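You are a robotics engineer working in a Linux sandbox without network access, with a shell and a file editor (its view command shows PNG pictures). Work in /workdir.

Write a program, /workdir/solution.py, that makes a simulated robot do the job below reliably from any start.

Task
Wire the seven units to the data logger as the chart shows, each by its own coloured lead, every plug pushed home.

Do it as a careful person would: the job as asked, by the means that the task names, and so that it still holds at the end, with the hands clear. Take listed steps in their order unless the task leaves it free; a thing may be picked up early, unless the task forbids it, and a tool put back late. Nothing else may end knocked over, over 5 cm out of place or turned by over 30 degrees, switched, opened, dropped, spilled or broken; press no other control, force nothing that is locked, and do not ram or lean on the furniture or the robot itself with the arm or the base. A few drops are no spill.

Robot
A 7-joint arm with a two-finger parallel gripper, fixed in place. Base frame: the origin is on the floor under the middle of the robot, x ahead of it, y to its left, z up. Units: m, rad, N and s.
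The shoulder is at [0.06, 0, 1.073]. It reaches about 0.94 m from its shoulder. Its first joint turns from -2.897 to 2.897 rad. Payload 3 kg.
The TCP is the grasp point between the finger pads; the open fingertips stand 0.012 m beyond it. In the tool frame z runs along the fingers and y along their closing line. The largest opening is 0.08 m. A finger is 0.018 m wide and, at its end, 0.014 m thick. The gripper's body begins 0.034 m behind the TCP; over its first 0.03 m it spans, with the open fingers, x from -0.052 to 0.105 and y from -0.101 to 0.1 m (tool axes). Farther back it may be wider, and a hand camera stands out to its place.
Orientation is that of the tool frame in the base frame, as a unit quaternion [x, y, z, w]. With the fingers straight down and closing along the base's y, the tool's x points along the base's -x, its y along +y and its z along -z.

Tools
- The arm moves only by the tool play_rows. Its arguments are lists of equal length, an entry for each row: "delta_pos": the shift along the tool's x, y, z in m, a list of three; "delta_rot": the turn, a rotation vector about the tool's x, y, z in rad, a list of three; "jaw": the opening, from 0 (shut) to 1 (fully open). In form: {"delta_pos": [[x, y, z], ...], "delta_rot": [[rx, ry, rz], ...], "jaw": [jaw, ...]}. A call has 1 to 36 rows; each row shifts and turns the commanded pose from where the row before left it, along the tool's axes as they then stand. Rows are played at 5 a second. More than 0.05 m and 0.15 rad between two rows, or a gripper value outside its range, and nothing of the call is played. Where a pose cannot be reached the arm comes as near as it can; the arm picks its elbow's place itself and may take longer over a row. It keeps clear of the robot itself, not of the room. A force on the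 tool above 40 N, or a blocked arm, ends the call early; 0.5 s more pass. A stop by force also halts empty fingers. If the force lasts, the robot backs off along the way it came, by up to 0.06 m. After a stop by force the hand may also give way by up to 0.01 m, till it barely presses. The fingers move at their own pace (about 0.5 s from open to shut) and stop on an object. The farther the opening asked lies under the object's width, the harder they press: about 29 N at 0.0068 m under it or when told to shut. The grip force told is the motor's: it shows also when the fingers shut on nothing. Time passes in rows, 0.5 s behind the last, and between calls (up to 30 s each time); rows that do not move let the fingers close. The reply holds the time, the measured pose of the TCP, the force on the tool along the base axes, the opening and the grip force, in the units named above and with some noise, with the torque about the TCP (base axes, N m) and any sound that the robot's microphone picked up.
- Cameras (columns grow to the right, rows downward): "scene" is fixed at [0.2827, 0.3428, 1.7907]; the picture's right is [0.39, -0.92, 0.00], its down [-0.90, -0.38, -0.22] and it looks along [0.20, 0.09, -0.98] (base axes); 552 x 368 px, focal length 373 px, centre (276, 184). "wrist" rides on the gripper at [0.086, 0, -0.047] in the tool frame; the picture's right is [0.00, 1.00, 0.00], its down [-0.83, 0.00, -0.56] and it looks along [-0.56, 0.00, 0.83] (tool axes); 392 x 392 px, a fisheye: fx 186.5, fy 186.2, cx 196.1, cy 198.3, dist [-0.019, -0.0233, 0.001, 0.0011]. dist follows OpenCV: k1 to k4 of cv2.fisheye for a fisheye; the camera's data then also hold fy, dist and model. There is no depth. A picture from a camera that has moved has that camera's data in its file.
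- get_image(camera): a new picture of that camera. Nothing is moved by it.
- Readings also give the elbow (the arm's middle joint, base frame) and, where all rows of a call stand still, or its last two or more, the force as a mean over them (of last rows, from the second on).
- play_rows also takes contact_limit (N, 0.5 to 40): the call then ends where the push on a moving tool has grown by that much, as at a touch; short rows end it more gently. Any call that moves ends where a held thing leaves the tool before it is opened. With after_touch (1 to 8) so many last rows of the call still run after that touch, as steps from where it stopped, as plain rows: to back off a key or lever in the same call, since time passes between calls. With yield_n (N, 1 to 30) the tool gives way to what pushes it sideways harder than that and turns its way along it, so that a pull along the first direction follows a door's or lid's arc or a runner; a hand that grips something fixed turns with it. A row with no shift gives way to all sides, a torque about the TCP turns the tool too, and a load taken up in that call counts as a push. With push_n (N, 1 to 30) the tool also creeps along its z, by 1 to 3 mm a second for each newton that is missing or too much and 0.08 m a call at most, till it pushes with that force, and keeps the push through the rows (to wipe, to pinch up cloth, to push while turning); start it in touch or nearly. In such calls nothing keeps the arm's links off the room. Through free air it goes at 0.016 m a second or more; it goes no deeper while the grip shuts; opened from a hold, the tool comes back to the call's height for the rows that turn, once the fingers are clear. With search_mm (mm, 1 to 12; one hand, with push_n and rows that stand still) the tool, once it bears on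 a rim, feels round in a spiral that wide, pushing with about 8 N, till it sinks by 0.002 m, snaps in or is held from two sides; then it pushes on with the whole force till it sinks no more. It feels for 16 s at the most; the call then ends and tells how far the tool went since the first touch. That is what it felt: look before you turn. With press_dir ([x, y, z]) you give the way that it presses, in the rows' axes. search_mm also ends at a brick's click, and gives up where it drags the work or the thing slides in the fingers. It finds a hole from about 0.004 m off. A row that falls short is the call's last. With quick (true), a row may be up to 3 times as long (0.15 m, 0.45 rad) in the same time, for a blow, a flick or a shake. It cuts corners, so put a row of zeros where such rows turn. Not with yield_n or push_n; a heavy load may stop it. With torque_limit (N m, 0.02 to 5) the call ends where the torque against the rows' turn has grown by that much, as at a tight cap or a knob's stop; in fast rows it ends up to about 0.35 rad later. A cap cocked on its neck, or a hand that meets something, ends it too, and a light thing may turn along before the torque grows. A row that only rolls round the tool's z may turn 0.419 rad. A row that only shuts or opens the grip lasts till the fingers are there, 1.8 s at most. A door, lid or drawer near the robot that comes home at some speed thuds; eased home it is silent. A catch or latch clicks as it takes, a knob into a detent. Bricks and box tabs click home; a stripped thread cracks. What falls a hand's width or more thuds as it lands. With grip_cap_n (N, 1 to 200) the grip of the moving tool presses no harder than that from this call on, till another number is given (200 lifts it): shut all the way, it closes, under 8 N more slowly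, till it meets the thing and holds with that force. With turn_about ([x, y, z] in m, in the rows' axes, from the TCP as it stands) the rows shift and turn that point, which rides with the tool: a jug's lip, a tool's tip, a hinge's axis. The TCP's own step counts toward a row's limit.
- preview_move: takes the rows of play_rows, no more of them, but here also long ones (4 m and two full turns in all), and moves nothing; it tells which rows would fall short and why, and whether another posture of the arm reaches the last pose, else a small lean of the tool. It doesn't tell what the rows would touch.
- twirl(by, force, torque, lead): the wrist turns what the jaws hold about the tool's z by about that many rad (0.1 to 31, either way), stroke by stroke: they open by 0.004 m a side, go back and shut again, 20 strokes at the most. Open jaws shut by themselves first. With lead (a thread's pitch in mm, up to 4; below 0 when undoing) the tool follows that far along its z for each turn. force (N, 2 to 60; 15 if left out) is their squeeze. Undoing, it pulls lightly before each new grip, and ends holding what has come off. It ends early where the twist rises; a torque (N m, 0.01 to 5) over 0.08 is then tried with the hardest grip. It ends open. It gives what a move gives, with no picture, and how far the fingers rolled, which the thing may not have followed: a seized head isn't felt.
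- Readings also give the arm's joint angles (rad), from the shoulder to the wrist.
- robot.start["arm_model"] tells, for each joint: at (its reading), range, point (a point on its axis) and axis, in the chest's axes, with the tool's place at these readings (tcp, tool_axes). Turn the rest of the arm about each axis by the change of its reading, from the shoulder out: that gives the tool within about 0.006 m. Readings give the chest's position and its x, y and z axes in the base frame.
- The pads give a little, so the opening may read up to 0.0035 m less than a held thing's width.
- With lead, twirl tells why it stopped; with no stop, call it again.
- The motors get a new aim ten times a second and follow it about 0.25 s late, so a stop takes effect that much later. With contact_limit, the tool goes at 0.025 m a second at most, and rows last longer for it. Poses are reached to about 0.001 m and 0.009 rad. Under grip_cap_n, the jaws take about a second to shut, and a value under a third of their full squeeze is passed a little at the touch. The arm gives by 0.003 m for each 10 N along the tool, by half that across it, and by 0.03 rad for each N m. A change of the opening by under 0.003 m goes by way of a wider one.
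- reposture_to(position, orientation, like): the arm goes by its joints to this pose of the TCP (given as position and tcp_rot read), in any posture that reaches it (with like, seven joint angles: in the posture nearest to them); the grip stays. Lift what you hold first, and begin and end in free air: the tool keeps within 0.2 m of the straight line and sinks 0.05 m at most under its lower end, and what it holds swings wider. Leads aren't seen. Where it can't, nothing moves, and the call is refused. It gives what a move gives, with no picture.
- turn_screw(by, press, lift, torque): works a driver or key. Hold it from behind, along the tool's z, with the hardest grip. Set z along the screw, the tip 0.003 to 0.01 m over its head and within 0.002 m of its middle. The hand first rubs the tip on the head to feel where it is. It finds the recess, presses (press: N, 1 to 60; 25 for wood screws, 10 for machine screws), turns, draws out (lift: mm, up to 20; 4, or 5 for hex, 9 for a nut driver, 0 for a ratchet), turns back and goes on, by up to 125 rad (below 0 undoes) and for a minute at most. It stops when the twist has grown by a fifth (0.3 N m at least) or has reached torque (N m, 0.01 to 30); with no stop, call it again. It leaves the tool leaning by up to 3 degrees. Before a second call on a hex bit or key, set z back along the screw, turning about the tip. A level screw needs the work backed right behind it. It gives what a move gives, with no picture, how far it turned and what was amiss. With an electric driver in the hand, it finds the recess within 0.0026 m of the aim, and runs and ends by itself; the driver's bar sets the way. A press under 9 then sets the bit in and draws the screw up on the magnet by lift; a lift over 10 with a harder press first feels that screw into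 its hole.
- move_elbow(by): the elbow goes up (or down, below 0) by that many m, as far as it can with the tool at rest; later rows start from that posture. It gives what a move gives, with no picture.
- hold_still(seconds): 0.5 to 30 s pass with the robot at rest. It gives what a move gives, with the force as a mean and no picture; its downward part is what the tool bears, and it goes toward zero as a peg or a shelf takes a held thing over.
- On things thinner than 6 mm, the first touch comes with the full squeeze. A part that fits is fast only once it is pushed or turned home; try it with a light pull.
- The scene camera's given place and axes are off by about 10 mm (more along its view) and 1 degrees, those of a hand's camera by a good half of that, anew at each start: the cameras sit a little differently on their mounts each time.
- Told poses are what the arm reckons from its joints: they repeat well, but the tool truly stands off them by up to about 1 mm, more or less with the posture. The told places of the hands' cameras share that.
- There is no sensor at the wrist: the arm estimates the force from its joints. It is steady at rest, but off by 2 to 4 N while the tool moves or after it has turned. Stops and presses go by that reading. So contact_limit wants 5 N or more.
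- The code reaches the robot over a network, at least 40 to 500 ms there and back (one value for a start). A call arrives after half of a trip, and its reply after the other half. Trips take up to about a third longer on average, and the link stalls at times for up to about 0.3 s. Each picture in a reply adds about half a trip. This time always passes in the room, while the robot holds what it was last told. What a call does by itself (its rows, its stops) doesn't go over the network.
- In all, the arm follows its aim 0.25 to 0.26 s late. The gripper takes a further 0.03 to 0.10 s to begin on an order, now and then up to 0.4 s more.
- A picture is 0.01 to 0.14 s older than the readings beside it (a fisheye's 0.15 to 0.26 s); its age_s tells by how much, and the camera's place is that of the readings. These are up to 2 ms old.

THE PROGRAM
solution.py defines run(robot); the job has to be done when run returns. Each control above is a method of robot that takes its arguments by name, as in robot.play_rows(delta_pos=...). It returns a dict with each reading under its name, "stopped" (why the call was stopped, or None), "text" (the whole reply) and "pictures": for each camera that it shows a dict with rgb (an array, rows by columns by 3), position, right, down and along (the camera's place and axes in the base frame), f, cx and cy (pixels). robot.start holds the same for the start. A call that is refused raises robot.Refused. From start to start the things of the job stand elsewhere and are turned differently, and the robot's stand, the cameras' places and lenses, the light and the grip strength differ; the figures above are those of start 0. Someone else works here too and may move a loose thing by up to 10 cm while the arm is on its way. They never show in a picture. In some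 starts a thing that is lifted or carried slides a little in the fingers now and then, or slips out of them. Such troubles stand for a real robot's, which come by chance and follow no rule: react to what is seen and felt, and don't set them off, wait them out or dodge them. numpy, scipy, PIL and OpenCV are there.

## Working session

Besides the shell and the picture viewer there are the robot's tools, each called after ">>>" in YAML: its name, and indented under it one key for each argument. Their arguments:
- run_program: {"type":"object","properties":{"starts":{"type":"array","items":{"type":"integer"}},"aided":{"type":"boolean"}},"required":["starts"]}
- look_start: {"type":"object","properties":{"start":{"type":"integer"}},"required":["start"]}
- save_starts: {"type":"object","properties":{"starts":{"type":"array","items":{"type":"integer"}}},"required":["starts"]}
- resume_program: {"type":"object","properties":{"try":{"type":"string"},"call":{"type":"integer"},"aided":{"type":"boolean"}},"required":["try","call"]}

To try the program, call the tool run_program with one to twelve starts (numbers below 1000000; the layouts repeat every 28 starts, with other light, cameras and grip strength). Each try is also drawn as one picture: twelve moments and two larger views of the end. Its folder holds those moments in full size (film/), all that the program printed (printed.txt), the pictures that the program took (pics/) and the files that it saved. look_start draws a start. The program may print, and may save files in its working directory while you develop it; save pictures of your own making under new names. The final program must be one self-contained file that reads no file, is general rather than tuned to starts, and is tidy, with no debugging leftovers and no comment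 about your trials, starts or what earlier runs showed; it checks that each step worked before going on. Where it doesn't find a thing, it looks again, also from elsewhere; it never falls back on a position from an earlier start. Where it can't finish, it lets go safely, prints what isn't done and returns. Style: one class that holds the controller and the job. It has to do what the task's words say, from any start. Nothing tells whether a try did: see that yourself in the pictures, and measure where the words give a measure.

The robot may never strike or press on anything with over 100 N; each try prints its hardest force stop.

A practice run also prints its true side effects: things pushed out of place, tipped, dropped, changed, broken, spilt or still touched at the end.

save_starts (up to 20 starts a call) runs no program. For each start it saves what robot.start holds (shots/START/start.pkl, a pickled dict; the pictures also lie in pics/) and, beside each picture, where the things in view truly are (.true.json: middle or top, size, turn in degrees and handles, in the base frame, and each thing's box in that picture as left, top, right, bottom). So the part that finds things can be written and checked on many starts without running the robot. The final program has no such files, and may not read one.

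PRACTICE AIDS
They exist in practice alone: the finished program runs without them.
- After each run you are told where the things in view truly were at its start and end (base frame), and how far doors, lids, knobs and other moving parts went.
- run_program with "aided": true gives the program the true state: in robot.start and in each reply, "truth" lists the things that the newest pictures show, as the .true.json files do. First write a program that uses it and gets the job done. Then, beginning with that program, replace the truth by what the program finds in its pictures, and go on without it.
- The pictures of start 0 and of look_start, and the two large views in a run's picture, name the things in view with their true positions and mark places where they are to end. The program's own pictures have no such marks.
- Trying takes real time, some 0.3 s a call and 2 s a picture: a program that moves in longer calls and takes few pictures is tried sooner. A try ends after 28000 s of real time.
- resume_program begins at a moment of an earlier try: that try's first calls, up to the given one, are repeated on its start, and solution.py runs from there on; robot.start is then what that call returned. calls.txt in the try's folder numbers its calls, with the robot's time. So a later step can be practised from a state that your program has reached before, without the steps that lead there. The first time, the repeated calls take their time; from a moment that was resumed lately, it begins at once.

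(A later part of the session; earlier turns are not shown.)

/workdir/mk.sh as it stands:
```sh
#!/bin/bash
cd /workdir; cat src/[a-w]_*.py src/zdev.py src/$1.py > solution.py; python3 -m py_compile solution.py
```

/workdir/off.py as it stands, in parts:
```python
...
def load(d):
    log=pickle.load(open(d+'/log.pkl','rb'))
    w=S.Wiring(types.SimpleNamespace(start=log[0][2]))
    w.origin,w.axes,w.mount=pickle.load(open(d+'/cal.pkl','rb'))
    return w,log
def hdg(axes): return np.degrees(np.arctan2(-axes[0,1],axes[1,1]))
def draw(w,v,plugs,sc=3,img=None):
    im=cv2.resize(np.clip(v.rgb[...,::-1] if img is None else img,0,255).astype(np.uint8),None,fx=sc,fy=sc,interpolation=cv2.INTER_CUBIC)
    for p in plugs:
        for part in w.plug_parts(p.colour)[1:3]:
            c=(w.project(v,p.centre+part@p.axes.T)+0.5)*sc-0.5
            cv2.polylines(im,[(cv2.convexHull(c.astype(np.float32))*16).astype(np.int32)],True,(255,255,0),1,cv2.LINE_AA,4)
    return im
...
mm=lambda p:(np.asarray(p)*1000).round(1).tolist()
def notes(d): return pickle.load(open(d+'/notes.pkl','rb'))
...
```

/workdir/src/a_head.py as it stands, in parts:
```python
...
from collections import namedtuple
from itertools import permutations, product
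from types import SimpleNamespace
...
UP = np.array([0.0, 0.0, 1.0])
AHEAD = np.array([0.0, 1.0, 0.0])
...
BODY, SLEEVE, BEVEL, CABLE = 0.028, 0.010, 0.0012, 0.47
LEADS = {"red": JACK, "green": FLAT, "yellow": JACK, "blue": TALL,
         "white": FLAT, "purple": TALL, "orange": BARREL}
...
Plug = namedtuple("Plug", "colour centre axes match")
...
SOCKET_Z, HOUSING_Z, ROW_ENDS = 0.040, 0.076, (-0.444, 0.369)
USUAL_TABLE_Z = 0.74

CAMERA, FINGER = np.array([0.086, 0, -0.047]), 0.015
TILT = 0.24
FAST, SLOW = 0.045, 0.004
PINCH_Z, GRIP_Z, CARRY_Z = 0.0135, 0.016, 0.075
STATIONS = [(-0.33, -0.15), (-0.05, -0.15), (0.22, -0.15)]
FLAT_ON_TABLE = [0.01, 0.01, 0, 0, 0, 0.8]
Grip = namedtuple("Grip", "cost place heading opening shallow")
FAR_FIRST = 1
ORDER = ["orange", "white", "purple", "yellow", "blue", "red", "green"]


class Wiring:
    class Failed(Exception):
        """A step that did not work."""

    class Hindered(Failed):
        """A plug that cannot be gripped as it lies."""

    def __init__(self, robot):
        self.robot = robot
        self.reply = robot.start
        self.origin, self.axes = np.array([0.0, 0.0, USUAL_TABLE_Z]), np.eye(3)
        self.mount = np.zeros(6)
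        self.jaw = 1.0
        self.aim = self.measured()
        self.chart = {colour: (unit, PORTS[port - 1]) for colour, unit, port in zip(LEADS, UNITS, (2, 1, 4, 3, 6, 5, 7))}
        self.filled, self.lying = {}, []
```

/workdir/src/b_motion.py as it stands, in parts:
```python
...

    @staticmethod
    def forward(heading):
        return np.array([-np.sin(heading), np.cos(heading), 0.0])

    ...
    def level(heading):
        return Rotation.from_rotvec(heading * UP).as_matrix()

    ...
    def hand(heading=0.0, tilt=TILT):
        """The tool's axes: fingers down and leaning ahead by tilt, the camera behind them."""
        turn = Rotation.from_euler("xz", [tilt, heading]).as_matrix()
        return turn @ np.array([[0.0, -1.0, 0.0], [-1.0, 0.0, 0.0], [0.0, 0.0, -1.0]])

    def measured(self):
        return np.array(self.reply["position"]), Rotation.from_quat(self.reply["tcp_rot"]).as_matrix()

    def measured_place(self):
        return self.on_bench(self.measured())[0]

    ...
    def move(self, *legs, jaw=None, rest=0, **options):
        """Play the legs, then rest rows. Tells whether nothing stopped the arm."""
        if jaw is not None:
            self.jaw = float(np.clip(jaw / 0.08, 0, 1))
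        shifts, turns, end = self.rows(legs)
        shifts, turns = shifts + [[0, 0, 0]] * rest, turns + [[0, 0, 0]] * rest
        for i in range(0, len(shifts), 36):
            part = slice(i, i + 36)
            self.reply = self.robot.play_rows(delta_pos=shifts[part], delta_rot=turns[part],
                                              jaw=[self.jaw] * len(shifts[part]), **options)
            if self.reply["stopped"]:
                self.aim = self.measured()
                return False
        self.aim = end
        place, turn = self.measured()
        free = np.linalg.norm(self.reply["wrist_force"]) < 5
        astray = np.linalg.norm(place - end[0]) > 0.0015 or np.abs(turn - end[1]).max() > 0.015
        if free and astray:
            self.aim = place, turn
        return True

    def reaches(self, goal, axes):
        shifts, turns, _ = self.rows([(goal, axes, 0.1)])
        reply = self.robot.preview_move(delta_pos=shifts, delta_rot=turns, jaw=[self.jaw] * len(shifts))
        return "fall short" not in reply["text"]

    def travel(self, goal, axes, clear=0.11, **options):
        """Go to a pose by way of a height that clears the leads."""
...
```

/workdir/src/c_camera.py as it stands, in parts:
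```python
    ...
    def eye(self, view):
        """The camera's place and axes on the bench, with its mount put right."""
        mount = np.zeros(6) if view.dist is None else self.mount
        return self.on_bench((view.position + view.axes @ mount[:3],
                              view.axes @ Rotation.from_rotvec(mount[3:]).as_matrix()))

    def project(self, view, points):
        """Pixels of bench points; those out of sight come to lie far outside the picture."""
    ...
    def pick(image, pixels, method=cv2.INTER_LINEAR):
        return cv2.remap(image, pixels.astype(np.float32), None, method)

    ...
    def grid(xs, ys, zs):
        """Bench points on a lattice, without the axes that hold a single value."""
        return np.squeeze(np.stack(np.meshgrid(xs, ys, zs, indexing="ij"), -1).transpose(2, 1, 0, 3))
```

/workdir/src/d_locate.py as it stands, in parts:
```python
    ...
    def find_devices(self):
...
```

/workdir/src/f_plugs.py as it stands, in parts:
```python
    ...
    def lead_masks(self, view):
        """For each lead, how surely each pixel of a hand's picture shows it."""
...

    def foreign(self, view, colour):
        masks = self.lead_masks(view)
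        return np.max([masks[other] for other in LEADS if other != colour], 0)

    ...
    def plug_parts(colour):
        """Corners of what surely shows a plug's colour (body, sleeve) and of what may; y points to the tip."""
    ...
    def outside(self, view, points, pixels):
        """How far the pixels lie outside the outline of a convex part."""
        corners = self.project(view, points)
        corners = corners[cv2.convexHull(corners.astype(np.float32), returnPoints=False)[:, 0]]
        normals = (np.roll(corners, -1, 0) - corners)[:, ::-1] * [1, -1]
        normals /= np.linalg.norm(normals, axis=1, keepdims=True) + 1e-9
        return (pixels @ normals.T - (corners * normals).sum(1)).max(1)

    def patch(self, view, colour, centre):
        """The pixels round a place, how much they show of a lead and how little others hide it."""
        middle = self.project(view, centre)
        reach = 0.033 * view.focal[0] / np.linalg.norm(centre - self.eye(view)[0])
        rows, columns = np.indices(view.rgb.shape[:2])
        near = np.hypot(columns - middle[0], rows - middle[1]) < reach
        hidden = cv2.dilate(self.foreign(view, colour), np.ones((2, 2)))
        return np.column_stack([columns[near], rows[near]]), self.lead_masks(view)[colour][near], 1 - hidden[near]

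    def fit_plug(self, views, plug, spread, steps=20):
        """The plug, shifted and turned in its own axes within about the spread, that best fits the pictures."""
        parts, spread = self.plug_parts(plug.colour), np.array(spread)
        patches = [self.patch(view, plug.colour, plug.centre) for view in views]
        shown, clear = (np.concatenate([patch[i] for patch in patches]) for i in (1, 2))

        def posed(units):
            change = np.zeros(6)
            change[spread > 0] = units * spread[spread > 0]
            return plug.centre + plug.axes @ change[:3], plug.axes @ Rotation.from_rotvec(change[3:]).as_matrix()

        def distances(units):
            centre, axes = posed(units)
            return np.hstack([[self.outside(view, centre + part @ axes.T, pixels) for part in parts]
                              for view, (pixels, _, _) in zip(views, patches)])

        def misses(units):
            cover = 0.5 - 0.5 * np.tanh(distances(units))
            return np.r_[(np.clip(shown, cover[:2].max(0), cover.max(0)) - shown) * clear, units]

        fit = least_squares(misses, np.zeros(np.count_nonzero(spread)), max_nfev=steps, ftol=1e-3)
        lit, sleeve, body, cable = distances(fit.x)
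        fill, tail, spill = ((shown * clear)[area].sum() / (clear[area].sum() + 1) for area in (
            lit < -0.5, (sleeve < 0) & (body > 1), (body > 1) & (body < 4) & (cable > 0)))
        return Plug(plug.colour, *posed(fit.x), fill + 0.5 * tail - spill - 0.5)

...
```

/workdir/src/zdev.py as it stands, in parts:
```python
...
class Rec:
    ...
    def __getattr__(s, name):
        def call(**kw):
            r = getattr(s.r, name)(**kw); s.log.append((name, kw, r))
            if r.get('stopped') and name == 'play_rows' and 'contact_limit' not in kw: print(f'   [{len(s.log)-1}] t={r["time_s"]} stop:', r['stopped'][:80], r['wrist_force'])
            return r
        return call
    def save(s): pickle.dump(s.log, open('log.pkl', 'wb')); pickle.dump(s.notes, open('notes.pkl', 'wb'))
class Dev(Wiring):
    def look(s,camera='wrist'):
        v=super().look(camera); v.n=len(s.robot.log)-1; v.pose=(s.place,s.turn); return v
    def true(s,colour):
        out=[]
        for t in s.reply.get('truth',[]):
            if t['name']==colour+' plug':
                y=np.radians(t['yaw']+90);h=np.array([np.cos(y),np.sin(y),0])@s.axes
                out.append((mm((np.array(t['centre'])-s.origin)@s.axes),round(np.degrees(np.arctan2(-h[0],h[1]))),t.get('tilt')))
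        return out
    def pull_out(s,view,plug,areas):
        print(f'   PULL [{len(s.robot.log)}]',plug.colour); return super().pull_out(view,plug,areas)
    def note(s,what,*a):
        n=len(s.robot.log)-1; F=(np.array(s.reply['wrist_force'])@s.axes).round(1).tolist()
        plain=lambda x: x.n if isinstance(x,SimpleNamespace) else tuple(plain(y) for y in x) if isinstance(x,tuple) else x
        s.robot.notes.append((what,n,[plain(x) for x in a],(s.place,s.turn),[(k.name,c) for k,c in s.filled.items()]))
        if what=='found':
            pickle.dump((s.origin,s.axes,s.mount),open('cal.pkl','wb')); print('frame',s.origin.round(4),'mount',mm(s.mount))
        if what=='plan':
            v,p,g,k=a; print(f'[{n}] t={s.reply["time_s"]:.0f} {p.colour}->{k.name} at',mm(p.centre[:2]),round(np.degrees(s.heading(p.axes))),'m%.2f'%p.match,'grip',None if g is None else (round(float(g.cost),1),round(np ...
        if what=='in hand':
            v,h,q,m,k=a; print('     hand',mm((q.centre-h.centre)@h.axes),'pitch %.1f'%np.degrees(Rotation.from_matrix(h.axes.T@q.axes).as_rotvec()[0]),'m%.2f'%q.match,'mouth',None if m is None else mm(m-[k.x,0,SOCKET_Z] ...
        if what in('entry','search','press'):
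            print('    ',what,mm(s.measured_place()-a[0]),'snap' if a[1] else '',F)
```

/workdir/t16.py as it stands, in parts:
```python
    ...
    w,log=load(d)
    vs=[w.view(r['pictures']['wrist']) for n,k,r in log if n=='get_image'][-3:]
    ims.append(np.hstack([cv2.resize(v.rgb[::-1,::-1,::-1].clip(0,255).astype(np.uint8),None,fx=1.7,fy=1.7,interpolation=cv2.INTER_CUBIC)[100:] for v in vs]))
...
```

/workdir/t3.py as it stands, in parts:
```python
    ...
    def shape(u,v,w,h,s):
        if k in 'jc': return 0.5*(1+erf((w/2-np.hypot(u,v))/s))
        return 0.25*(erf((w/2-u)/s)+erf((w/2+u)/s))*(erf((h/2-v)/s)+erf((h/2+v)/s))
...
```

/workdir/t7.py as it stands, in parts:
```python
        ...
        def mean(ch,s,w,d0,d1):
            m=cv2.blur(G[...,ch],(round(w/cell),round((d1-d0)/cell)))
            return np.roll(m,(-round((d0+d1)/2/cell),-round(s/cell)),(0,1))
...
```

View /workdir/v/a.png

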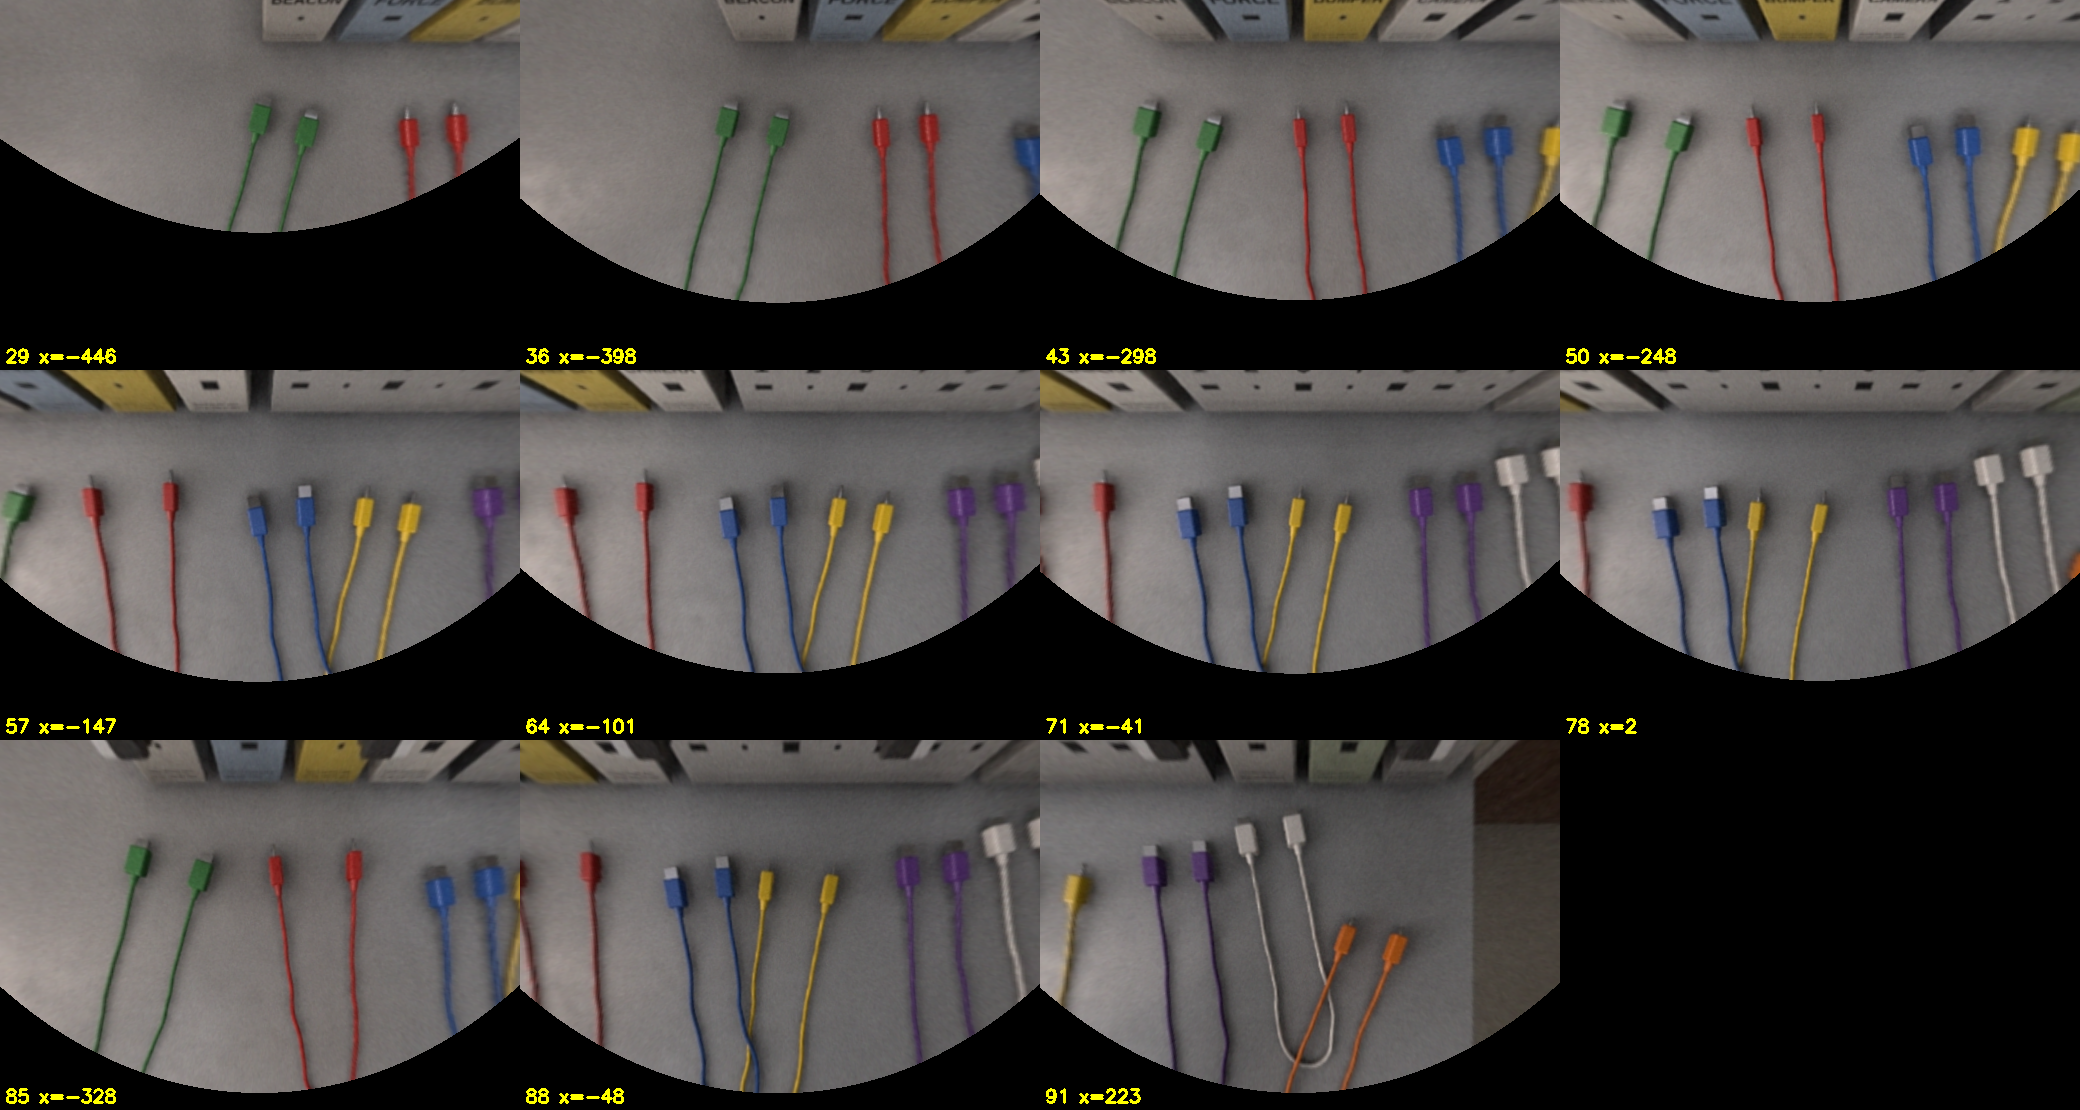

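```bash
cd /workdir && cp -r src src_old && python - <<'E'
import re
s=open('src/a_head.py').read()
s=s.replace('from itertools import permutations, product','from itertools import combinations, permutations, product')
s=s.replace('''Grip = namedtuple("Grip", "cost place heading opening shallow")
FAR_FIRST = 1
ORDER = ["orange", "white", "purple", "yellow", "blue", "red", "green"]
''','''# The height of a plugged-in cable, by the distance from its socket.
ARCH = (0.05, 0.08, 0.12, 0.19), (0.040, 0.032, 0.020, 0.004)
Grip = namedtuple("Grip", "cost place heading width opening shallow")
''')
s=s.replace('''
    class Hindered(Failed):
        """A plug that cannot be gripped as it lies."""
''','')
s=s.replace("self.filled, self.lying = {}, []","self.filled, self.lying, self.missed, self.sounds = {}, [], [], []")
open('src/a_head.py','w').write(s)
s=open('src/b_motion.py').read()
s=s.replace('''            if self.reply["stopped"]:
''','''            self.sounds += [word for line in self.reply["text"].splitlines() if line.startswith("heard")
                            for word in ("snap", "pop") if word in line]
            if self.reply["stopped"]:
''')
open('src/b_motion.py','w').write(s)

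s=open('src/f_plugs.py').read()
a=s.index('    def foreign('); b=s.index('    @staticmethod\n    def plug_parts')
s=s[:a]+s[b:]
s=s[:s.index('    def patch(')]+'''    def outline(self, view, plugs):
        """A mask of the pixels that the plugs' bodies take up in a picture."""
        mask = np.zeros(view.rgb.shape[:2], np.float32)
        for plug in plugs:
            corners = self.project(view, plug.centre + self.plug_parts(plug.colour)[2] @ plug.axes.T)
            if corners.min() > -1000:
                cv2.fillConvexPoly(mask, cv2.convexHull(np.int32(corners * 16)), 1, shift=4)
        return mask

    def hidden(self, view, colour, others=()):
        """How surely other leads or the other plugs hide each pixel."""
        masks = [mask for other, mask in self.lead_masks(view).items() if other != colour]
        return cv2.dilate(np.max(masks + [self.outline(view, others)], 0), np.ones((2, 2)))

    def patch(self, view, plug, others):
        """The pixels round a plug, how much they show of its lead and how little they are hidden."""
        middle = self.project(view, plug.centre)
        reach = 0.033 * view.focal[0] / np.linalg.norm(plug.centre - self.eye(view)[0])
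        rows, columns = np.indices(view.rgb.shape[:2])
        near = np.hypot(columns - middle[0], rows - middle[1]) < reach
        return (np.column_stack([columns[near], rows[near]]), self.lead_masks(view)[plug.colour][near],
                1 - self.hidden(view, plug.colour, others)[near])

    def fit_plug(self, views, plug, spread, others=(), steps=20):
        """The plug, shifted and turned in its own axes within about the spread, that best fits the pictures."""
        parts, spread = self.plug_parts(plug.colour), np.array(spread)
        patches = [self.patch(view, plug, others) for view in views]
        shown, clear = (np.concatenate([patch[i] for patch in patches]) for i in (1, 2))

        def posed(units):
            change = np.zeros(6)
            change[spread > 0] = units * spread[spread > 0]
            return plug.centre + plug.axes @ change[:3], plug.axes @ Rotation.from_rotvec(change[3:]).as_matrix()

        def distances(units):
            centre, axes = posed(units)
            return np.hstack([[self.outside(view, centre + part @ axes.T, pixels) for part in parts]
                              for view, (pixels, _, _) in zip(views, patches)])

        def misses(units):
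            cover = 0.5 - 0.5 * np.tanh(distances(units))
            return np.r_[(np.clip(shown, cover[:2].max(0), cover.max(0)) - shown) * clear, units]

        fit = least_squares(misses, np.zeros(np.count_nonzero(spread)), max_nfev=steps, ftol=1e-3)
        lit, sleeve, body, cable = distances(fit.x)
        fill, tail, spill = ((shown * clear)[area].sum() / (0.9 * clear[area].sum() + 0.1 * area.sum() + 1)
                             for area in (lit < -0.5, (sleeve < 0) & (body > 1), (body > 1) & (body < 4) & (cable > 0)))
        return Plug(plug.colour, *posed(fit.x), fill + 0.5 * tail - spill - 0.5)

    def plug_guesses(self, colour, evidence, corner, spots):
        """Among spots on a millimetre map of a lead's colour, the likeliest plug and its likeliest reverse."""
        half = LEADS[colour].width / 2
        body = self.grid(np.linspace(0.0015 - half, half - 0.0015, 4), np.linspace(-0.012, 0.012, 7), 0.0)
        tail = self.grid(0.0, -np.linspace(0.016, 0.03, 6), 0.0)
        flanks = self.grid([-half - 0.004, half + 0.004], np.linspace(-0.012, 0.012, 5), 0.0)
        ends = self.grid([-half, half], [-0.02, 0.018], 0.0)
        front = self.grid(np.linspace(-half, half, 5), 0.019, 0.0)
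        parts = [part.reshape(-1, 3) for part in (body, tail, flanks, ends, front)]
        weights = np.concatenate([np.full(len(part), weight / len(part))
                                  for part, weight in zip(parts, (1.5, 0.5, -0.4, -0.3, -0.3))])
        turns = [self.level(heading) for heading in np.arange(24) * np.pi / 12]
        scores = np.array([self.pick(evidence, (spots[:, None] + np.vstack(parts) @ turn.T - corner)[..., :2] / 0.001)
                           @ weights for turn in turns])
        turn, spot = np.unravel_index(scores.argmax(), scores.shape)
        scores[:, np.linalg.norm(spots - spots[spot], axis=1) > 0.01] = -9
        scores[np.abs((np.arange(24) - turn) % 24 - 12) > 3] = -9
        picks = (turn, spot), np.unravel_index(scores.argmax(), scores.shape)
        return [Plug(colour, spots[j], turns[i], 0) for i, j in picks]

    def lying_plugs(self, view, colour):
        """The plugs of one lead that lie on the table in a picture, the surest first."""
        xs = self.eye(view)[0][0] + np.arange(-0.2, 0.2, 0.001)
        ground = self.grid(xs, np.arange(-0.35, -0.002, 0.001), LEADS[colour].height / 2)
        pixels = self.project(view, ground)
        disc = cv2.getStructuringElement(cv2.MORPH_ELLIPSE, (13, 13)).astype(np.float32)
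        untried = (np.linalg.norm(pixels - view.centre, axis=2) < 168) & (ground[..., 1] < -0.008)
        seated, found = [self.seated(socket, own) for socket, own in self.filled.items()], []
        for _ in range(5):
            hidden = self.pick(self.hidden(view, colour, seated + found), pixels)
            shown = self.pick(self.lead_masks(view)[colour], pixels) * (1 - hidden)
            own, other = (cv2.filter2D(mask, -1, disc / disc.sum()) for mask in (shown, hidden))
            spots = ground[untried & (own > 0.4) & (own > 0.75 * (1 - other))][::3]
            if len(spots) < 8:
                break
            guesses = self.plug_guesses(colour, 2 * shown + hidden - 1, ground[0, 0], spots)
            untried &= np.linalg.norm(ground - guesses[0].centre, axis=2) > 0.009
            plug = max((self.fit_plug([view], guess, FLAT_ON_TABLE, seated + found, steps=6) for guess in guesses),
                       key=lambda plug: plug.match)
            found += [plug] * int(plug.match > 0.45 and plug.centre[1] < -0.006)
        found = [self.fit_plug([view], plug, FLAT_ON_TABLE, seated + [p for p in found if p is not plug])
                 for plug in found]
        return sorted((plug for plug in found if plug.match > 0.55), key=lambda plug: -plug.match)

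    def trace(self, view, plug):
        """Points and headings along the cable, from behind a plug on."""
        own, other = cv2.blur(self.lead_masks(view)[plug.colour], (3, 3)), self.hidden(view, plug.colour)
        place, heading = plug.centre - plug.axes[:, 1] * (BODY / 2 + SLEEVE), self.heading(plug.axes)
        place[2], path = 0.005, []
        bends = np.linspace(-0.5, 0.5, 21)
        for _ in range(50):
            rays = place - np.array([np.outer(np.arange(2, 18) * 0.001, self.forward(heading + b)) for b in bends])
            pixels = self.project(view, rays)
            seen = (self.pick(own, pixels) + 0.3 * self.pick(other, pixels)).mean(1)
            best = np.argmax(seen - 0.3 * bends ** 2)
            if seen[best] < 0.2:
                break
            heading += bends[best]
            place = place - 0.004 * self.forward(heading)
            path.append((place, heading))
        return path

    def hover(self, x, y):
        """A picture from straight over a place, or from as near to that as the arm reaches."""
        axes = self.hand(0, -0.25)
        for inward in (0, 0.04, 0.08, 0.12, 0.16):
            goal = np.array([x - inward * np.sign(x), min(y, -0.1), 0.2]) - axes @ CAMERA
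            if self.reaches(goal, axes):
                break
        self.travel(goal, axes, jaw=0.08, rest=2)
        return self.look()

    def look_down(self, x, y):
        """A picture from over a place; notes where free plugs lie in it."""
        view = self.hover(x, y)
        view.plugs = [plug for colour in LEADS if self.open_ends(colour)
                      for plug in self.lying_plugs(view, colour)[:len(self.open_ends(colour))]]
        self.lying = view.plugs + [
            old for old in self.lying if abs(old.centre[0] - x) > 0.13
            and all(np.linalg.norm(old.centre - plug.centre) > 0.02 for plug in view.plugs)]
        return view

    def seek(self, colour):
        """A picture from over a free plug of the lead, or over both, and those plugs."""
        def middle(plugs):
            spots = np.array([plug.centre[:2] for plug in plugs if plug.colour == colour])
            return [spots[np.linalg.norm(spots - spots[0], axis=1) < 0.09].mean(0)] if len(spots) else []

        known = middle(self.lying)
        start = known[0][0] if known else self.place[0]
        for place in known + sorted(STATIONS, key=lambda place: abs(place[0] - start)) + CORNERS:
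            for _ in range(3):
                view = self.look_down(*place)
                seen = middle(view.plugs)
                if not seen:
                    break
                if abs(seen[0][0] - place[0]) < 0.03 and abs(min(seen[0][1], -0.1) - min(place[1], -0.1)) < 0.05:
                    return view, [plug for plug in view.plugs if plug.colour == colour]
                place = seen[0]
        raise self.Failed(f"no free {colour} plug was seen")

'''
open('src/f_plugs.py','w').write(s)
s=open('src/a_head.py').read()
s=s.replace("FLAT_ON_TABLE =","CORNERS = [(-0.19, -0.1), (0.09, -0.1), (0.3, -0.24), (0.05, -0.27), (-0.22, -0.27), (-0.48, -0.2)]\nFLAT_ON_TABLE =")
open('src/a_head.py','w').write(s)
E
cat > src/g_take.py <<'E'
    # ---------------------------------------------------------------- taking a plug

    def clutter(self, view, plug, path):
        """A function that gives what stands in a rectangle on the table, a plug and its own cable aside.

        It gives three areas in mm²: of flat cables, of raised cables and of solid things.
        """
        cell, line = 0.001, np.arange(-0.22, 0.22, 0.001)
        ground = self.grid(plug.centre[0] + line, plug.centre[1] + line, 0.005)

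        def footprint(other, back, front, margin):
            local = (ground - other.centre)[..., :2] @ other.axes[:2, :2]
            return ((np.abs(local[..., 0]) < LEADS[other.colour].width / 2 + margin)
                    & (local[..., 1] > -back) & (local[..., 1] < front))

        solid = ground[..., 1] > -0.001
        for other in view.plugs:
            if other is not plug:
                solid |= footprint(other, BODY / 2 + 0.003, BODY / 2 + LEADS[other.colour].tip, 0.001)
        for socket, colour in self.filled.items():
            solid |= footprint(self.seated(socket, colour), BODY / 2 + 0.022, BODY / 2, 0.003)

        spine = [plug.centre] + [place for place, _ in path]
        own = cv2.dilate(self.outline(view, [plug]), np.ones((3, 3)))
        spine_pixels = self.project(view, spine)
        cv2.polylines(own, [np.int32(spine_pixels[spine_pixels[:, 0] > -1000] * 16)], False, 1, 6, shift=4)
        nose = self.outline(view, [plug._replace(centre=plug.centre + plug.axes[:, 1] * 0.016)])
        flat, raised = np.zeros((2, *solid.shape), np.float32)
        for colour, mask in self.lead_masks(view).items():
            mask = mask * (1 - own * (colour == plug.colour)) * (1 - nose * (colour == "white"))
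            away = np.min([np.hypot(ground[..., 0] - socket.x, ground[..., 1]) for socket in self.chart[colour]
                           if socket in self.filled] + [np.ones(solid.shape)], 0)
            height = np.interp(away, *ARCH)
            arch = self.pick(mask, self.project(view, np.dstack([ground[..., :2], height]))) > 0.5
            flat = np.maximum(flat, arch & (height < 0.012))
            raised = np.maximum(raised, cv2.dilate(np.float32(arch * (height >= 0.012) * height / 0.03), np.ones((4, 4))))
        astride = (flat > 0) & footprint(plug, BODY / 2 + SLEEVE, BODY / 2 + LEADS[plug.colour].tip, -0.003)
        astride = cv2.dilate(cv2.erode(np.uint8(astride), np.ones((2, 2))), np.ones((31, 31)))
        layers = np.dstack([flat, np.maximum(raised, 0.7 * flat * astride), solid]).astype(np.float32)

        def areas(centre, heading, across, along):
            spots = centre + self.grid(np.arange(*across, cell), np.arange(*along, cell), 0.0) @ self.level(heading).T
            return self.pick(layers, (spots - ground[0, 0])[..., :2] / cell).sum((0, 1))

        return areas

    def hand_fits(self, place, heading):
        """Whether the hand, with its fingers down on the table, stays clear of the devices and their plugs."""
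        sine, cosine = abs(np.sin(heading)), np.cos(heading)
        need = 0.004 + 0.1 * sine + max(0.022 * cosine, -0.11 * cosine)
        if any(abs(socket.x - place[0]) < 0.13 for socket in self.filled):
            need += 0.035 * sine
        return abs(heading) < 2.2 and -place[1] > need

    def rate_grip(self, areas, place, heading, width, skew, play):
        """What it costs to close the fingers on something of this width that lies on the table."""
        gap = (width + 0.022 * abs(np.sin(skew))) / 2 + play
        flat, raised, solid = areas(place, heading + skew, (-gap - FINGER, gap + FINGER), (-0.009, 0.013))
        cost = 6 * skew ** 2 + 0.3 * (play < 0.004) + raised / 15 + solid / 3
        cost += flat / 8 if width < 0.006 else min(flat / 20, 1)
        cost += sum(2 * (np.linalg.norm((place - spot)[:2]) < reach) for spot, reach in self.missed)
        return Grip(cost, place, heading + skew, width, 2 * gap, flat > 8 and width > 0.006)

    def plan_grip(self, plug, areas):
        """The least hindered way to grip a plug for plugging it in, or None."""
        kind, heading, grips = LEADS[plug.colour], self.heading(plug.axes), []
        covered = areas(plug.centre, heading, (-kind.width / 2, kind.width / 2), (-BODY / 2, BODY / 2 + kind.tip))[1]
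        for skew, back, play, shift in product((0, -0.15, 0.15, -0.3, 0.3, -0.45, 0.45), (0.0025, 0, 0.006),
                                               (0.005, 0.003), (0, -0.0015, 0.0015)):
            place = plug.centre + plug.axes @ [shift, -back, 0]
            if self.hand_fits(place, heading + skew):
                grip = self.rate_grip(areas, place, heading, kind.width, skew, play)
                grips.append(grip._replace(cost=grip.cost + covered / 20 + 100 * abs(back - 0.0025) + 200 * abs(shift)))
        return min(grips, key=lambda grip: grip.cost, default=None)

    def plan_hold(self, plug, path, areas):
        """The least hindered hold by which a plug can be drawn out: on its body, sleeve or cable. Or None."""
        heading, width = self.heading(plug.axes), LEADS[plug.colour].width
        holds = [(plug.centre - back * plug.axes[:, 1], heading, size, extra) for back, size, extra in (
            (0.003, width, 0), (0.009, width, 0), (0.014, width, 0.3), (0.026, 0.008, 0.5))]
        holds += [(place, heading, 0.0045, 0.5 + 0.04 * i) for i, (place, heading) in enumerate(path)]
        grips = []
        for (place, heading, size, extra), skew, reverse in product(holds, (0, -0.25, 0.25, -0.5, 0.5), (0, 1)):
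            facing = (heading + np.pi * (1 + reverse)) % (2 * np.pi) - np.pi
            if self.hand_fits(place, facing + skew) and place[1] > TABLE_FRONT and place[0] < TABLE_END:
                grip = self.rate_grip(areas, place, facing, size, skew, 0.0035)
                behind = areas(place, heading, (-0.018, 0.018), (-0.035, -0.009))
                grips.append((grip._replace(cost=grip.cost + extra + reverse + behind[1] / 100 + behind[2] / 60), reverse))
        return min(grips, key=lambda hold: hold[0].cost, default=(None, 0))

    def lower(self, place):
        """Lower the open fingers gently; gives by how much something stopped them short."""
        self.move((place + 0.018 * UP, None, 0.012))
        if self.move((place, None, SLOW), contact_limit=6):
            return 0.0
        short = self.place[2] - place[2]
        self.move((np.r_[place[:2], self.place[2] + 0.001], None, SLOW))
        return short

    def look_again(self, view, plug, grip, tilt):
        """The plug as it is seen from close over a grip."""
        self.travel(np.r_[grip.place[:2], 0.08], self.hand(grip.heading, tilt), jaw=0.06, rest=2)
        others = [other for other in view.plugs if other is not plug]
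        near = self.look()
        found = self.fit_plug([view, near], plug, [0.004, 0.004, 0.004, 0.1, 0, 0.1], others)
        self.note("near", near, plug, found)
        if found.match < plug.match - 0.35 or np.linalg.norm((found.centre - plug.centre)[:2]) > 0.008:
            raise self.Failed(f"the {plug.colour} plug no longer lies where it did")
        return found

    def take(self, view, plug, grip, tilt):
        """Grip a plug; gives its pose in the tool's axes."""
        kind = LEADS[plug.colour]
        self.missed.append((grip.place, 0.005))
        found = self.look_again(view, plug, grip, tilt)
        raised = max(found.centre[2] - kind.height / 2 - 0.0015, 0)
        place = np.r_[(grip.place + found.centre - plug.centre)[:2], GRIP_Z + max(raised, 0.0035 * grip.shallow)]
        self.move((place + 0.055 * UP, None, FAST), jaw=grip.opening)
        if self.lower(place) > (0.002 if grip.shallow else 0.0055):
            raise self.Failed(f"something lies in the way of the fingers at the {plug.colour} plug")
        self.move(jaw=0, rest=1)
        if self.reply["width"] > kind.width + 0.001 and not grip.shallow:
            self.move(jaw=grip.opening, rest=1)
            self.move((place + 0.004 * UP, None, SLOW))
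            self.move(jaw=0, rest=1)
        if not self.holds(kind):
            raise self.Failed(f"the fingers closed to {self.reply['width']:.4f} m on the {plug.colour} plug")
        self.missed.pop()
        centre = (np.r_[found.centre[:2], kind.height / 2 + raised] - self.place) @ self.turn
        return Plug(plug.colour, centre * [1, 0, 1], self.turn.T @ self.level(grip.heading), 1)

    def holds(self, kind):
        return abs(self.reply["width"] - (kind.width - 0.0008)) < 0.0012

    def let_go(self):
        """Open a little and rise clear."""
        self.move(jaw=max(self.reply["width"] + 0.005, 0.013, self.jaw * 0.08), rest=2)
        self.move((np.r_[self.place[:2], max(self.place[2], 0.09)], None, 0.025))

    def clearing(self, plug, areas, length):
        """A place near a plug with room for the fingers, where it can be laid by a hold this far behind it."""
        def cost(spot):
            hold = spot - length * AHEAD
            taut = max([np.hypot(hold[0] - socket.x, hold[1]) + length - 0.4
                        for socket, colour in self.filled.items() if colour == plug.colour] + [0])
            away = np.linalg.norm((spot - plug.centre)[:2])
            return (areas(spot, 0, (-0.033, 0.033), (-0.025, 0.03)) @ [1 / 150, 1 / 60, 1 / 30]
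                    + areas(hold, 0, (-0.022, 0.022), (-0.012, 0.012)) @ [0, 1 / 100, 1 / 30]
                    + 100 * taut + 12 * away + 100 * max(TABLE_FRONT - hold[1], 0) + 60 * max(0.03 - away, 0))

        spots = self.grid(np.clip(plug.centre[0] + np.arange(-0.11, 0.115, 0.01), -0.5, 0.32),
                          np.arange(-0.2, -0.075, 0.01), 0.0)
        return min(spots.reshape(-1, 3), key=cost)

    def cable_offset(self, colour, grip):
        """How far a cable runs beside a grip, as seen from close by."""
        view, across = self.look(), np.arange(-0.006, 0.0062, 0.0005)
        spots = grip.place + self.grid(across, np.arange(-0.004, 0.0045, 0.001), 0.0) @ self.level(grip.heading).T
        shown = self.pick(self.lead_masks(view)[colour], self.project(view, spots)).mean(0)
        if shown.max() < 0.3:
            raise self.Failed(f"the {colour} cable no longer lies where it did")
        return self.level(grip.heading)[:, 0] * (shown @ across) / shown.sum()

    def draw_out(self, view, plug, grip, reverse, areas):
        """Lift a plug out of the clutter and lay it down, pointing at the faces, where the fingers have room."""
        length = np.linalg.norm((grip.place - plug.centre)[:2])
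        goal = self.clearing(plug, areas, length)
        self.note("draw", view, plug, grip, reverse, goal)
        self.missed.append((grip.place, 0.012))
        if grip.width > 0.006:
            shift = self.look_again(view, plug, grip, 0.05).centre - plug.centre
        else:
            self.travel(np.r_[grip.place[:2], 0.08], self.hand(grip.heading, 0.05), jaw=0.06, rest=2)
            shift = self.cable_offset(plug.colour, grip)
        place = np.r_[(grip.place + shift)[:2], PINCH_Z + 0.004 * grip.shallow]
        self.move((place + 0.055 * UP, None, FAST), jaw=grip.opening)
        if self.lower(place) > 0.004:
            raise self.Failed(f"something lies in the way of the fingers at the {plug.colour} lead")
        self.move(jaw=0, rest=1)
        if not max(0.0015, grip.width - 0.007) < self.reply["width"] < grip.width + 0.003:
            raise self.Failed(f"the fingers closed to {self.reply['width']:.4f} m on the {plug.colour} lead")
        self.missed.pop()
        pointing = (grip.heading + np.pi * (1 + reverse)) % (2 * np.pi) - np.pi
        heading = np.clip(grip.heading - pointing, -2.1, 2.1)
        trail = self.forward(pointing + heading - grip.heading)
        back = self.place + 0.018 * UP - 0.03 * self.forward(pointing)
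        back[1] = min(back[1], self.place[1])
        down = np.r_[(goal - length * trail)[:2], PINCH_Z + 0.007]
        while not self.hand_fits(down, heading):
            down[1] -= 0.01
        high = 0.06 + 0.7 * length
        self.move((self.place + 0.004 * UP, None, SLOW), (back, None, 0.012), (np.r_[back[:2], high], None, 0.02),
                  (np.r_[(down + (0.01 + length / 2) * trail)[:2], high], self.hand(heading, 0.05), 0.02),
                  (down + 0.012 * UP + 0.008 * trail, None, 0.012))
        self.move((down, None, SLOW), contact_limit=6)
        self.let_go()
        self.lying = [plug._replace(centre=down + length * trail)] + [p for p in self.lying if p is not plug]

E
cat > src/h_insert.py <<'E'
    # ---------------------------------------------------------------- plugging in

    @staticmethod
    def seated(socket, colour):
        return Plug(colour, np.array([socket.x, -BODY / 2, SOCKET_Z]), np.eye(3), 1)

    def stance(self, socket):
        """The hand's tilt, and the roll of a round plug, with which the arm reaches a socket."""
        stances = [(TILT, 0), (0.34, 0)] + [(0.34, roll) for roll in (-0.12, -0.22, -0.32) if socket.kind.round]
        for tilt, roll in stances:
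            axes = Rotation.from_rotvec(roll * AHEAD).as_matrix() @ self.hand(0, tilt)
            if self.reaches([socket.x, -0.002, SOCKET_Z + 0.01], axes):
                break
        return tilt, roll

    @staticmethod
    def carrying(held, centre, roll):
        """The tool's pose that puts the held plug at a place, pointing at the faces."""
        axes = Rotation.from_rotvec(roll * AHEAD).as_matrix() @ held.axes.T
        return centre - axes @ held.centre, axes

    def carry(self, held, socket, roll):
        """Bring the held plug close before a socket."""
        here = self.place
        home, axes = self.carrying(held, self.seated(socket, held.colour).centre, roll)
        goal = home - (socket.kind.tip + 0.007) * AHEAD
        self.move((np.r_[here[:2], 0.04], None, 0.015), (np.r_[here[0], min(here[1], -0.07), CARRY_Z], None, 0.025),
                  (np.r_[goal[0], -0.07, CARRY_Z], axes, 0.03), (np.r_[goal[:2], CARRY_Z], None, 0.02),
                  (goal, None, 0.012), rest=2)
        if self.reply["stopped"] or not self.holds(socket.kind):
            raise self.Failed(f"the {held.colour} plug slipped or caught on its way")

    def push(self, depth, limit):
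        """Push straight ahead, up to a depth or a force."""
        self.move((np.r_[self.place[0], depth, self.place[2]], None, 0.001), contact_limit=limit)

    def regrip(self, socket, depth, tilt, roll):
        """Grip a plug that stands in a socket, its middle at this depth, anew and square."""
        turn = Rotation.from_rotvec(roll * AHEAD).as_matrix()
        place = np.array([socket.x, depth, SOCKET_Z]) + turn @ [0, -0.003, 0.009]
        self.move(jaw=socket.kind.width + 0.005, rest=2)
        self.move((place, turn @ self.hand(0, tilt), SLOW))
        self.move(jaw=0, rest=1)
        if not self.holds(socket.kind):
            raise self.Failed(f"the fingers found no plug in {socket.name}")

    def insert(self, held, socket, tilt, roll):
        """Put the held plug into the socket before it and push it home."""
        self.note("in hand", self.look(), held, socket)
        home, axes = self.carrying(held, self.seated(socket, held.colour).centre, roll)
        tip, heard = socket.kind.tip, len(self.sounds)

        def snapped():
            return "snap" in self.sounds[heard:]

        self.move((home - (tip + 0.003) * AHEAD, axes, 0.004))
        self.push(home[1] + 0.003, 10)
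        self.note("entry", home, snapped())
        if not snapped() and self.measured_place()[1] < home[1] - tip + 0.0035:
            self.move((home - (tip + 0.001) * AHEAD, axes, 0.004))
            self.move(rest=2, push_n=15, search_mm=4, press_dir=(AHEAD @ self.turn).tolist())
            self.aim = self.measured()
            self.note("search", home, snapped())
            if not snapped() and self.place[1] < home[1] - tip + 0.003:
                self.move((self.place - 0.015 * AHEAD, None, SLOW))
                raise self.Failed(f"the {held.colour} plug did not find the mouth of {socket.name}")
        if not snapped():
            self.move((self.place - 0.001 * AHEAD, None, 0.002))
            self.push(home[1] + 0.008, 24)
            self.note("press", home, snapped())
        if not snapped():
            self.move((self.place - 0.001 * AHEAD, None, 0.002))
            self.regrip(socket, min(self.place[1] - home[1], 0) - BODY / 2, tilt, roll)
            self.push(self.place[1] + 0.015, 28)
            self.note("regrip", home, snapped())
        if not snapped():
            self.move((self.place - 0.025 * AHEAD, None, 0.003))
            raise self.Failed(f"the {held.colour} plug did not go home in {socket.name}")
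        self.move((self.place - 0.0005 * AHEAD, None, 0.002))
        self.let_go()
        self.filled[socket] = held.colour

    def put_down(self):
        """Lay down whatever the fingers hold, back from the faces, and rise clear."""
        if self.jaw == 0 and self.reply["width"] > 0.002 and self.place[2] > 0.028:
            here = self.place
            things = [plug.centre for plug in self.lying] + [[socket.x, -0.1, 0] for socket in self.filled]
            spots = self.grid(np.clip(here[0] + np.arange(-0.06, 0.065, 0.01), -0.5, 0.32), min(here[1], -0.11), 0.0)
            spot = max(spots, key=lambda spot: min([np.linalg.norm(spot - thing) for thing in things] + [0.06])
                       - 0.2 * abs(spot[0] - here[0]))
            self.move((np.r_[here[:2], CARRY_Z], None, 0.015), (spot + CARRY_Z * UP, self.hand(), 0.02),
                      (spot + 0.035 * UP, None, 0.012))
            self.move((spot + (GRIP_Z + 0.004) * UP, None, SLOW), contact_limit=6)
        self.let_go()

E
cat > src/j_job.py <<'E'
    # ---------------------------------------------------------------- the job

    def open_ends(self, colour):
        return sorted((socket for socket in self.chart[colour] if socket not in self.filled), key=lambda end: end.x)

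    def course(self, colour):
        """Points along the V in which a lead will come to lie."""
        left, right = sorted(socket.x for socket in self.chart[colour])
        depth = 0.045 + np.sqrt(0.22 ** 2 - min(right - left, 0.4) ** 2 / 4)
        corners = np.array([[left, 0], [left, -0.048], [(left + right) / 2, -depth], [right, -0.048], [right, 0]])
        return np.vstack([np.linspace(a, b, 30) for a, b in zip(corners, corners[1:])])

    def plan_order(self):
        """The order of the leads in which each is least hindered by those before it and those after it."""
        harm = dict.fromkeys(permutations(LEADS, 2), 0.0)
        for x, y in STATIONS:
            view = self.look_down(x, y)
            for plug in view.plugs:
                if min(STATIONS, key=lambda station: abs(station[0] - plug.centre[0]))[0] != x:
                    continue
                beside = plug.centre + self.grid(np.arange(-0.025, 0.025, 0.001), np.arange(-0.014, 0.02, 0.001), 0.0) @ plug.axes.T
                path = np.array([[place + step * self.forward(heading) for step in (0, 0.001, 0.002, 0.003)]
                                 for place, heading in self.trace(view, plug) or [(plug.centre, 0)]])
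                for other, mask in self.lead_masks(view).items():
                    if other != plug.colour:
                        crowd, crossings = (self.pick(mask, self.project(view, spots)).sum() for spots in (beside, path))
                        harm[plug.colour, other] += min(crowd / 300, 0.6) + 0.25 * crossings / 4.5
                        gap = np.linalg.norm(self.course(other) - plug.centre[:2], axis=1).min()
                        harm[other, plug.colour] += np.interp(gap, (0.015, 0.035, 0.07), (1, 0.3, 0))
        order = min(permutations(LEADS), key=lambda order: sum(harm[pair] for pair in combinations(order, 2)))
        self.note("order", order, {pair: harm[pair] for pair in combinations(order, 2) if harm[pair] > 0.2})
        return order

    def plug_one(self, colour):
        """One attempt to put a free plug of the lead into one of its open sockets, or to free a plug for that."""
        view, plugs = self.seek(colour)
        plugs, ends = sorted(plugs, key=lambda plug: plug.centre[0]), self.open_ends(colour)
        if len(plugs) < len(ends):
            ends = [max(ends, key=lambda end: abs(end.x - plugs[0].centre[0]))]
        options = []
        for plug, socket in zip(plugs, ends):
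            path = self.trace(view, plug)
            areas = self.clutter(view, plug, path)
            far = 10 * abs(socket.x - plug.centre[0])
            grip, (hold, reverse) = self.plan_grip(plug, areas), self.plan_hold(plug, path, areas)
            self.note("plan", view, plug, grip, hold, socket)
            options += [(grip.cost - far, plug, socket, grip, None)] if grip else []
            options += [(hold.cost + 3 - far, plug, socket, hold, (reverse, areas))] if hold else []
        if not options:
            raise self.Failed(f"the {colour} lead offers no hold")
        _, plug, socket, grip, drawing = min(options, key=lambda option: option[0])
        if drawing:
            return self.draw_out(view, plug, grip, *drawing)
        tilt, roll = self.stance(socket)
        held = self.take(view, plug, grip, tilt)
        self.lying = [other for other in self.lying if other is not plug]
        self.carry(held, socket, roll)
        self.insert(held, socket, tilt, roll)

    def inspect(self):
        """Look at every plug that is to be in a socket, and strike off those that are not."""
        self.sounds = []
        for x in (-0.3, -0.06, 0.06, 0.26):
            near = [socket for socket in self.filled if abs(socket.x - x) < (0.12 if abs(x) > 0.1 else 0.061)]
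            view = self.hover(x, -0.1) if near else None
            for socket in near:
                home = self.seated(socket, self.filled[socket])
                seen = self.fit_plug([view], home, [0.0005, 0.004, 0.001, 0.02, 0, 0])
                self.note("seat", view, socket, seen)
                if seen.match < 0.3 or np.linalg.norm(seen.centre - home.centre) > 0.006:
                    print(f"the {home.colour} plug has come out of {socket.name}")
                    del self.filled[socket]
                    self.lying.append(home._replace(centre=home.centre - 0.06 * AHEAD))

    def wire(self, colour):
        for _ in range(8):
            if "pop" in self.sounds:
                self.inspect()
            if not self.open_ends(colour):
                return
            try:
                self.plug_one(colour)
            except self.Failed as why:
                print(why)
                self.put_down()

    def work(self):
        self.find_devices()
        self.note("found")
        order = self.plan_order()
        for _ in range(2):
            for colour in order:
                self.wire(colour)
            self.inspect()
            if len(self.filled) == 2 * len(self.chart):
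                break
E
sed -i 's/^USUAL_TABLE_Z = 0.74/USUAL_TABLE_Z, TABLE_FRONT, TABLE_END = 0.74, -0.31, 0.37/' src/a_head.py
python - <<'E'
s=open('/workdir/src/zdev.py').read()
s=s[:s.index('    def pull_out')]+'''    def note(s,what,*a):
        n=len(s.robot.log)-1; F=(np.array(s.reply['wrist_force'])@s.axes).round(1).tolist(); t=f'[{n}] t={s.reply["time_s"]:.0f}'
        plain=lambda x: x.n if isinstance(x,SimpleNamespace) else tuple(plain(y) for y in x) if isinstance(x,tuple) else x
        s.robot.notes.append((what,n,[plain(x) for x in a],(s.place,s.turn),[(k.name,c) for k,c in s.filled.items()]))
        G=lambda g,p: None if g is None else f"c{g.cost:.1f} h{np.degrees(g.heading):.0f} d{np.linalg.norm((g.place-p.centre)[:2])*1000:.0f}"+' sh'*bool(g.shallow)
        if what=='found':
            pickle.dump((s.origin,s.axes,s.mount),open('cal.pkl','wb')); print('frame',s.origin.round(4),'mount',mm(s.mount))
        if what=='order': print('order',a[0],{k:round(float(v),1) for k,v in a[1].items()})
        if what=='plan':
            v,p,g,h,k=a; print(t,f'{p.colour}->{k.name} at',mm(p.centre[:2]),round(np.degrees(s.heading(p.axes))),'m%.2f'%p.match,'grip',G(g,p),'hold',G(h,p))
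        if what=='draw':
            v,p,g,r,goal=a; print('   DRAW',t,p.colour,mm(p.centre[:2]),G(g,p),'rev'*r,'to',mm(goal[:2]))
        if what=='near':
            v,p,q=a; print('     near',mm((q.centre-p.centre)@p.axes),'pitch %.0f'%np.degrees(np.arcsin(q.axes[2,1])),'m%.2f'%q.match)
        if what=='in hand':
            v,h,k=a; c=s.place+s.turn@h.centre
            print('     hand',k.name,'w',s.reply['width'],[(np.round(np.array(x[0])-c*1000,1).tolist(),x[2]) for x in s.true(h.colour) if np.linalg.norm(np.array(x[0])-c*1000)<20])
        if what in('entry','search','press','regrip'):
            print('    ',what,mm(s.measured_place()-a[0]),'snap' if a[1] else '',F)
        if what=='seat':
            v,k,q=a; print('     seat',k.name,mm(q.centre-[k.x,-BODY/2,SOCKET_Z]),'m%.2f'%q.match)
'''
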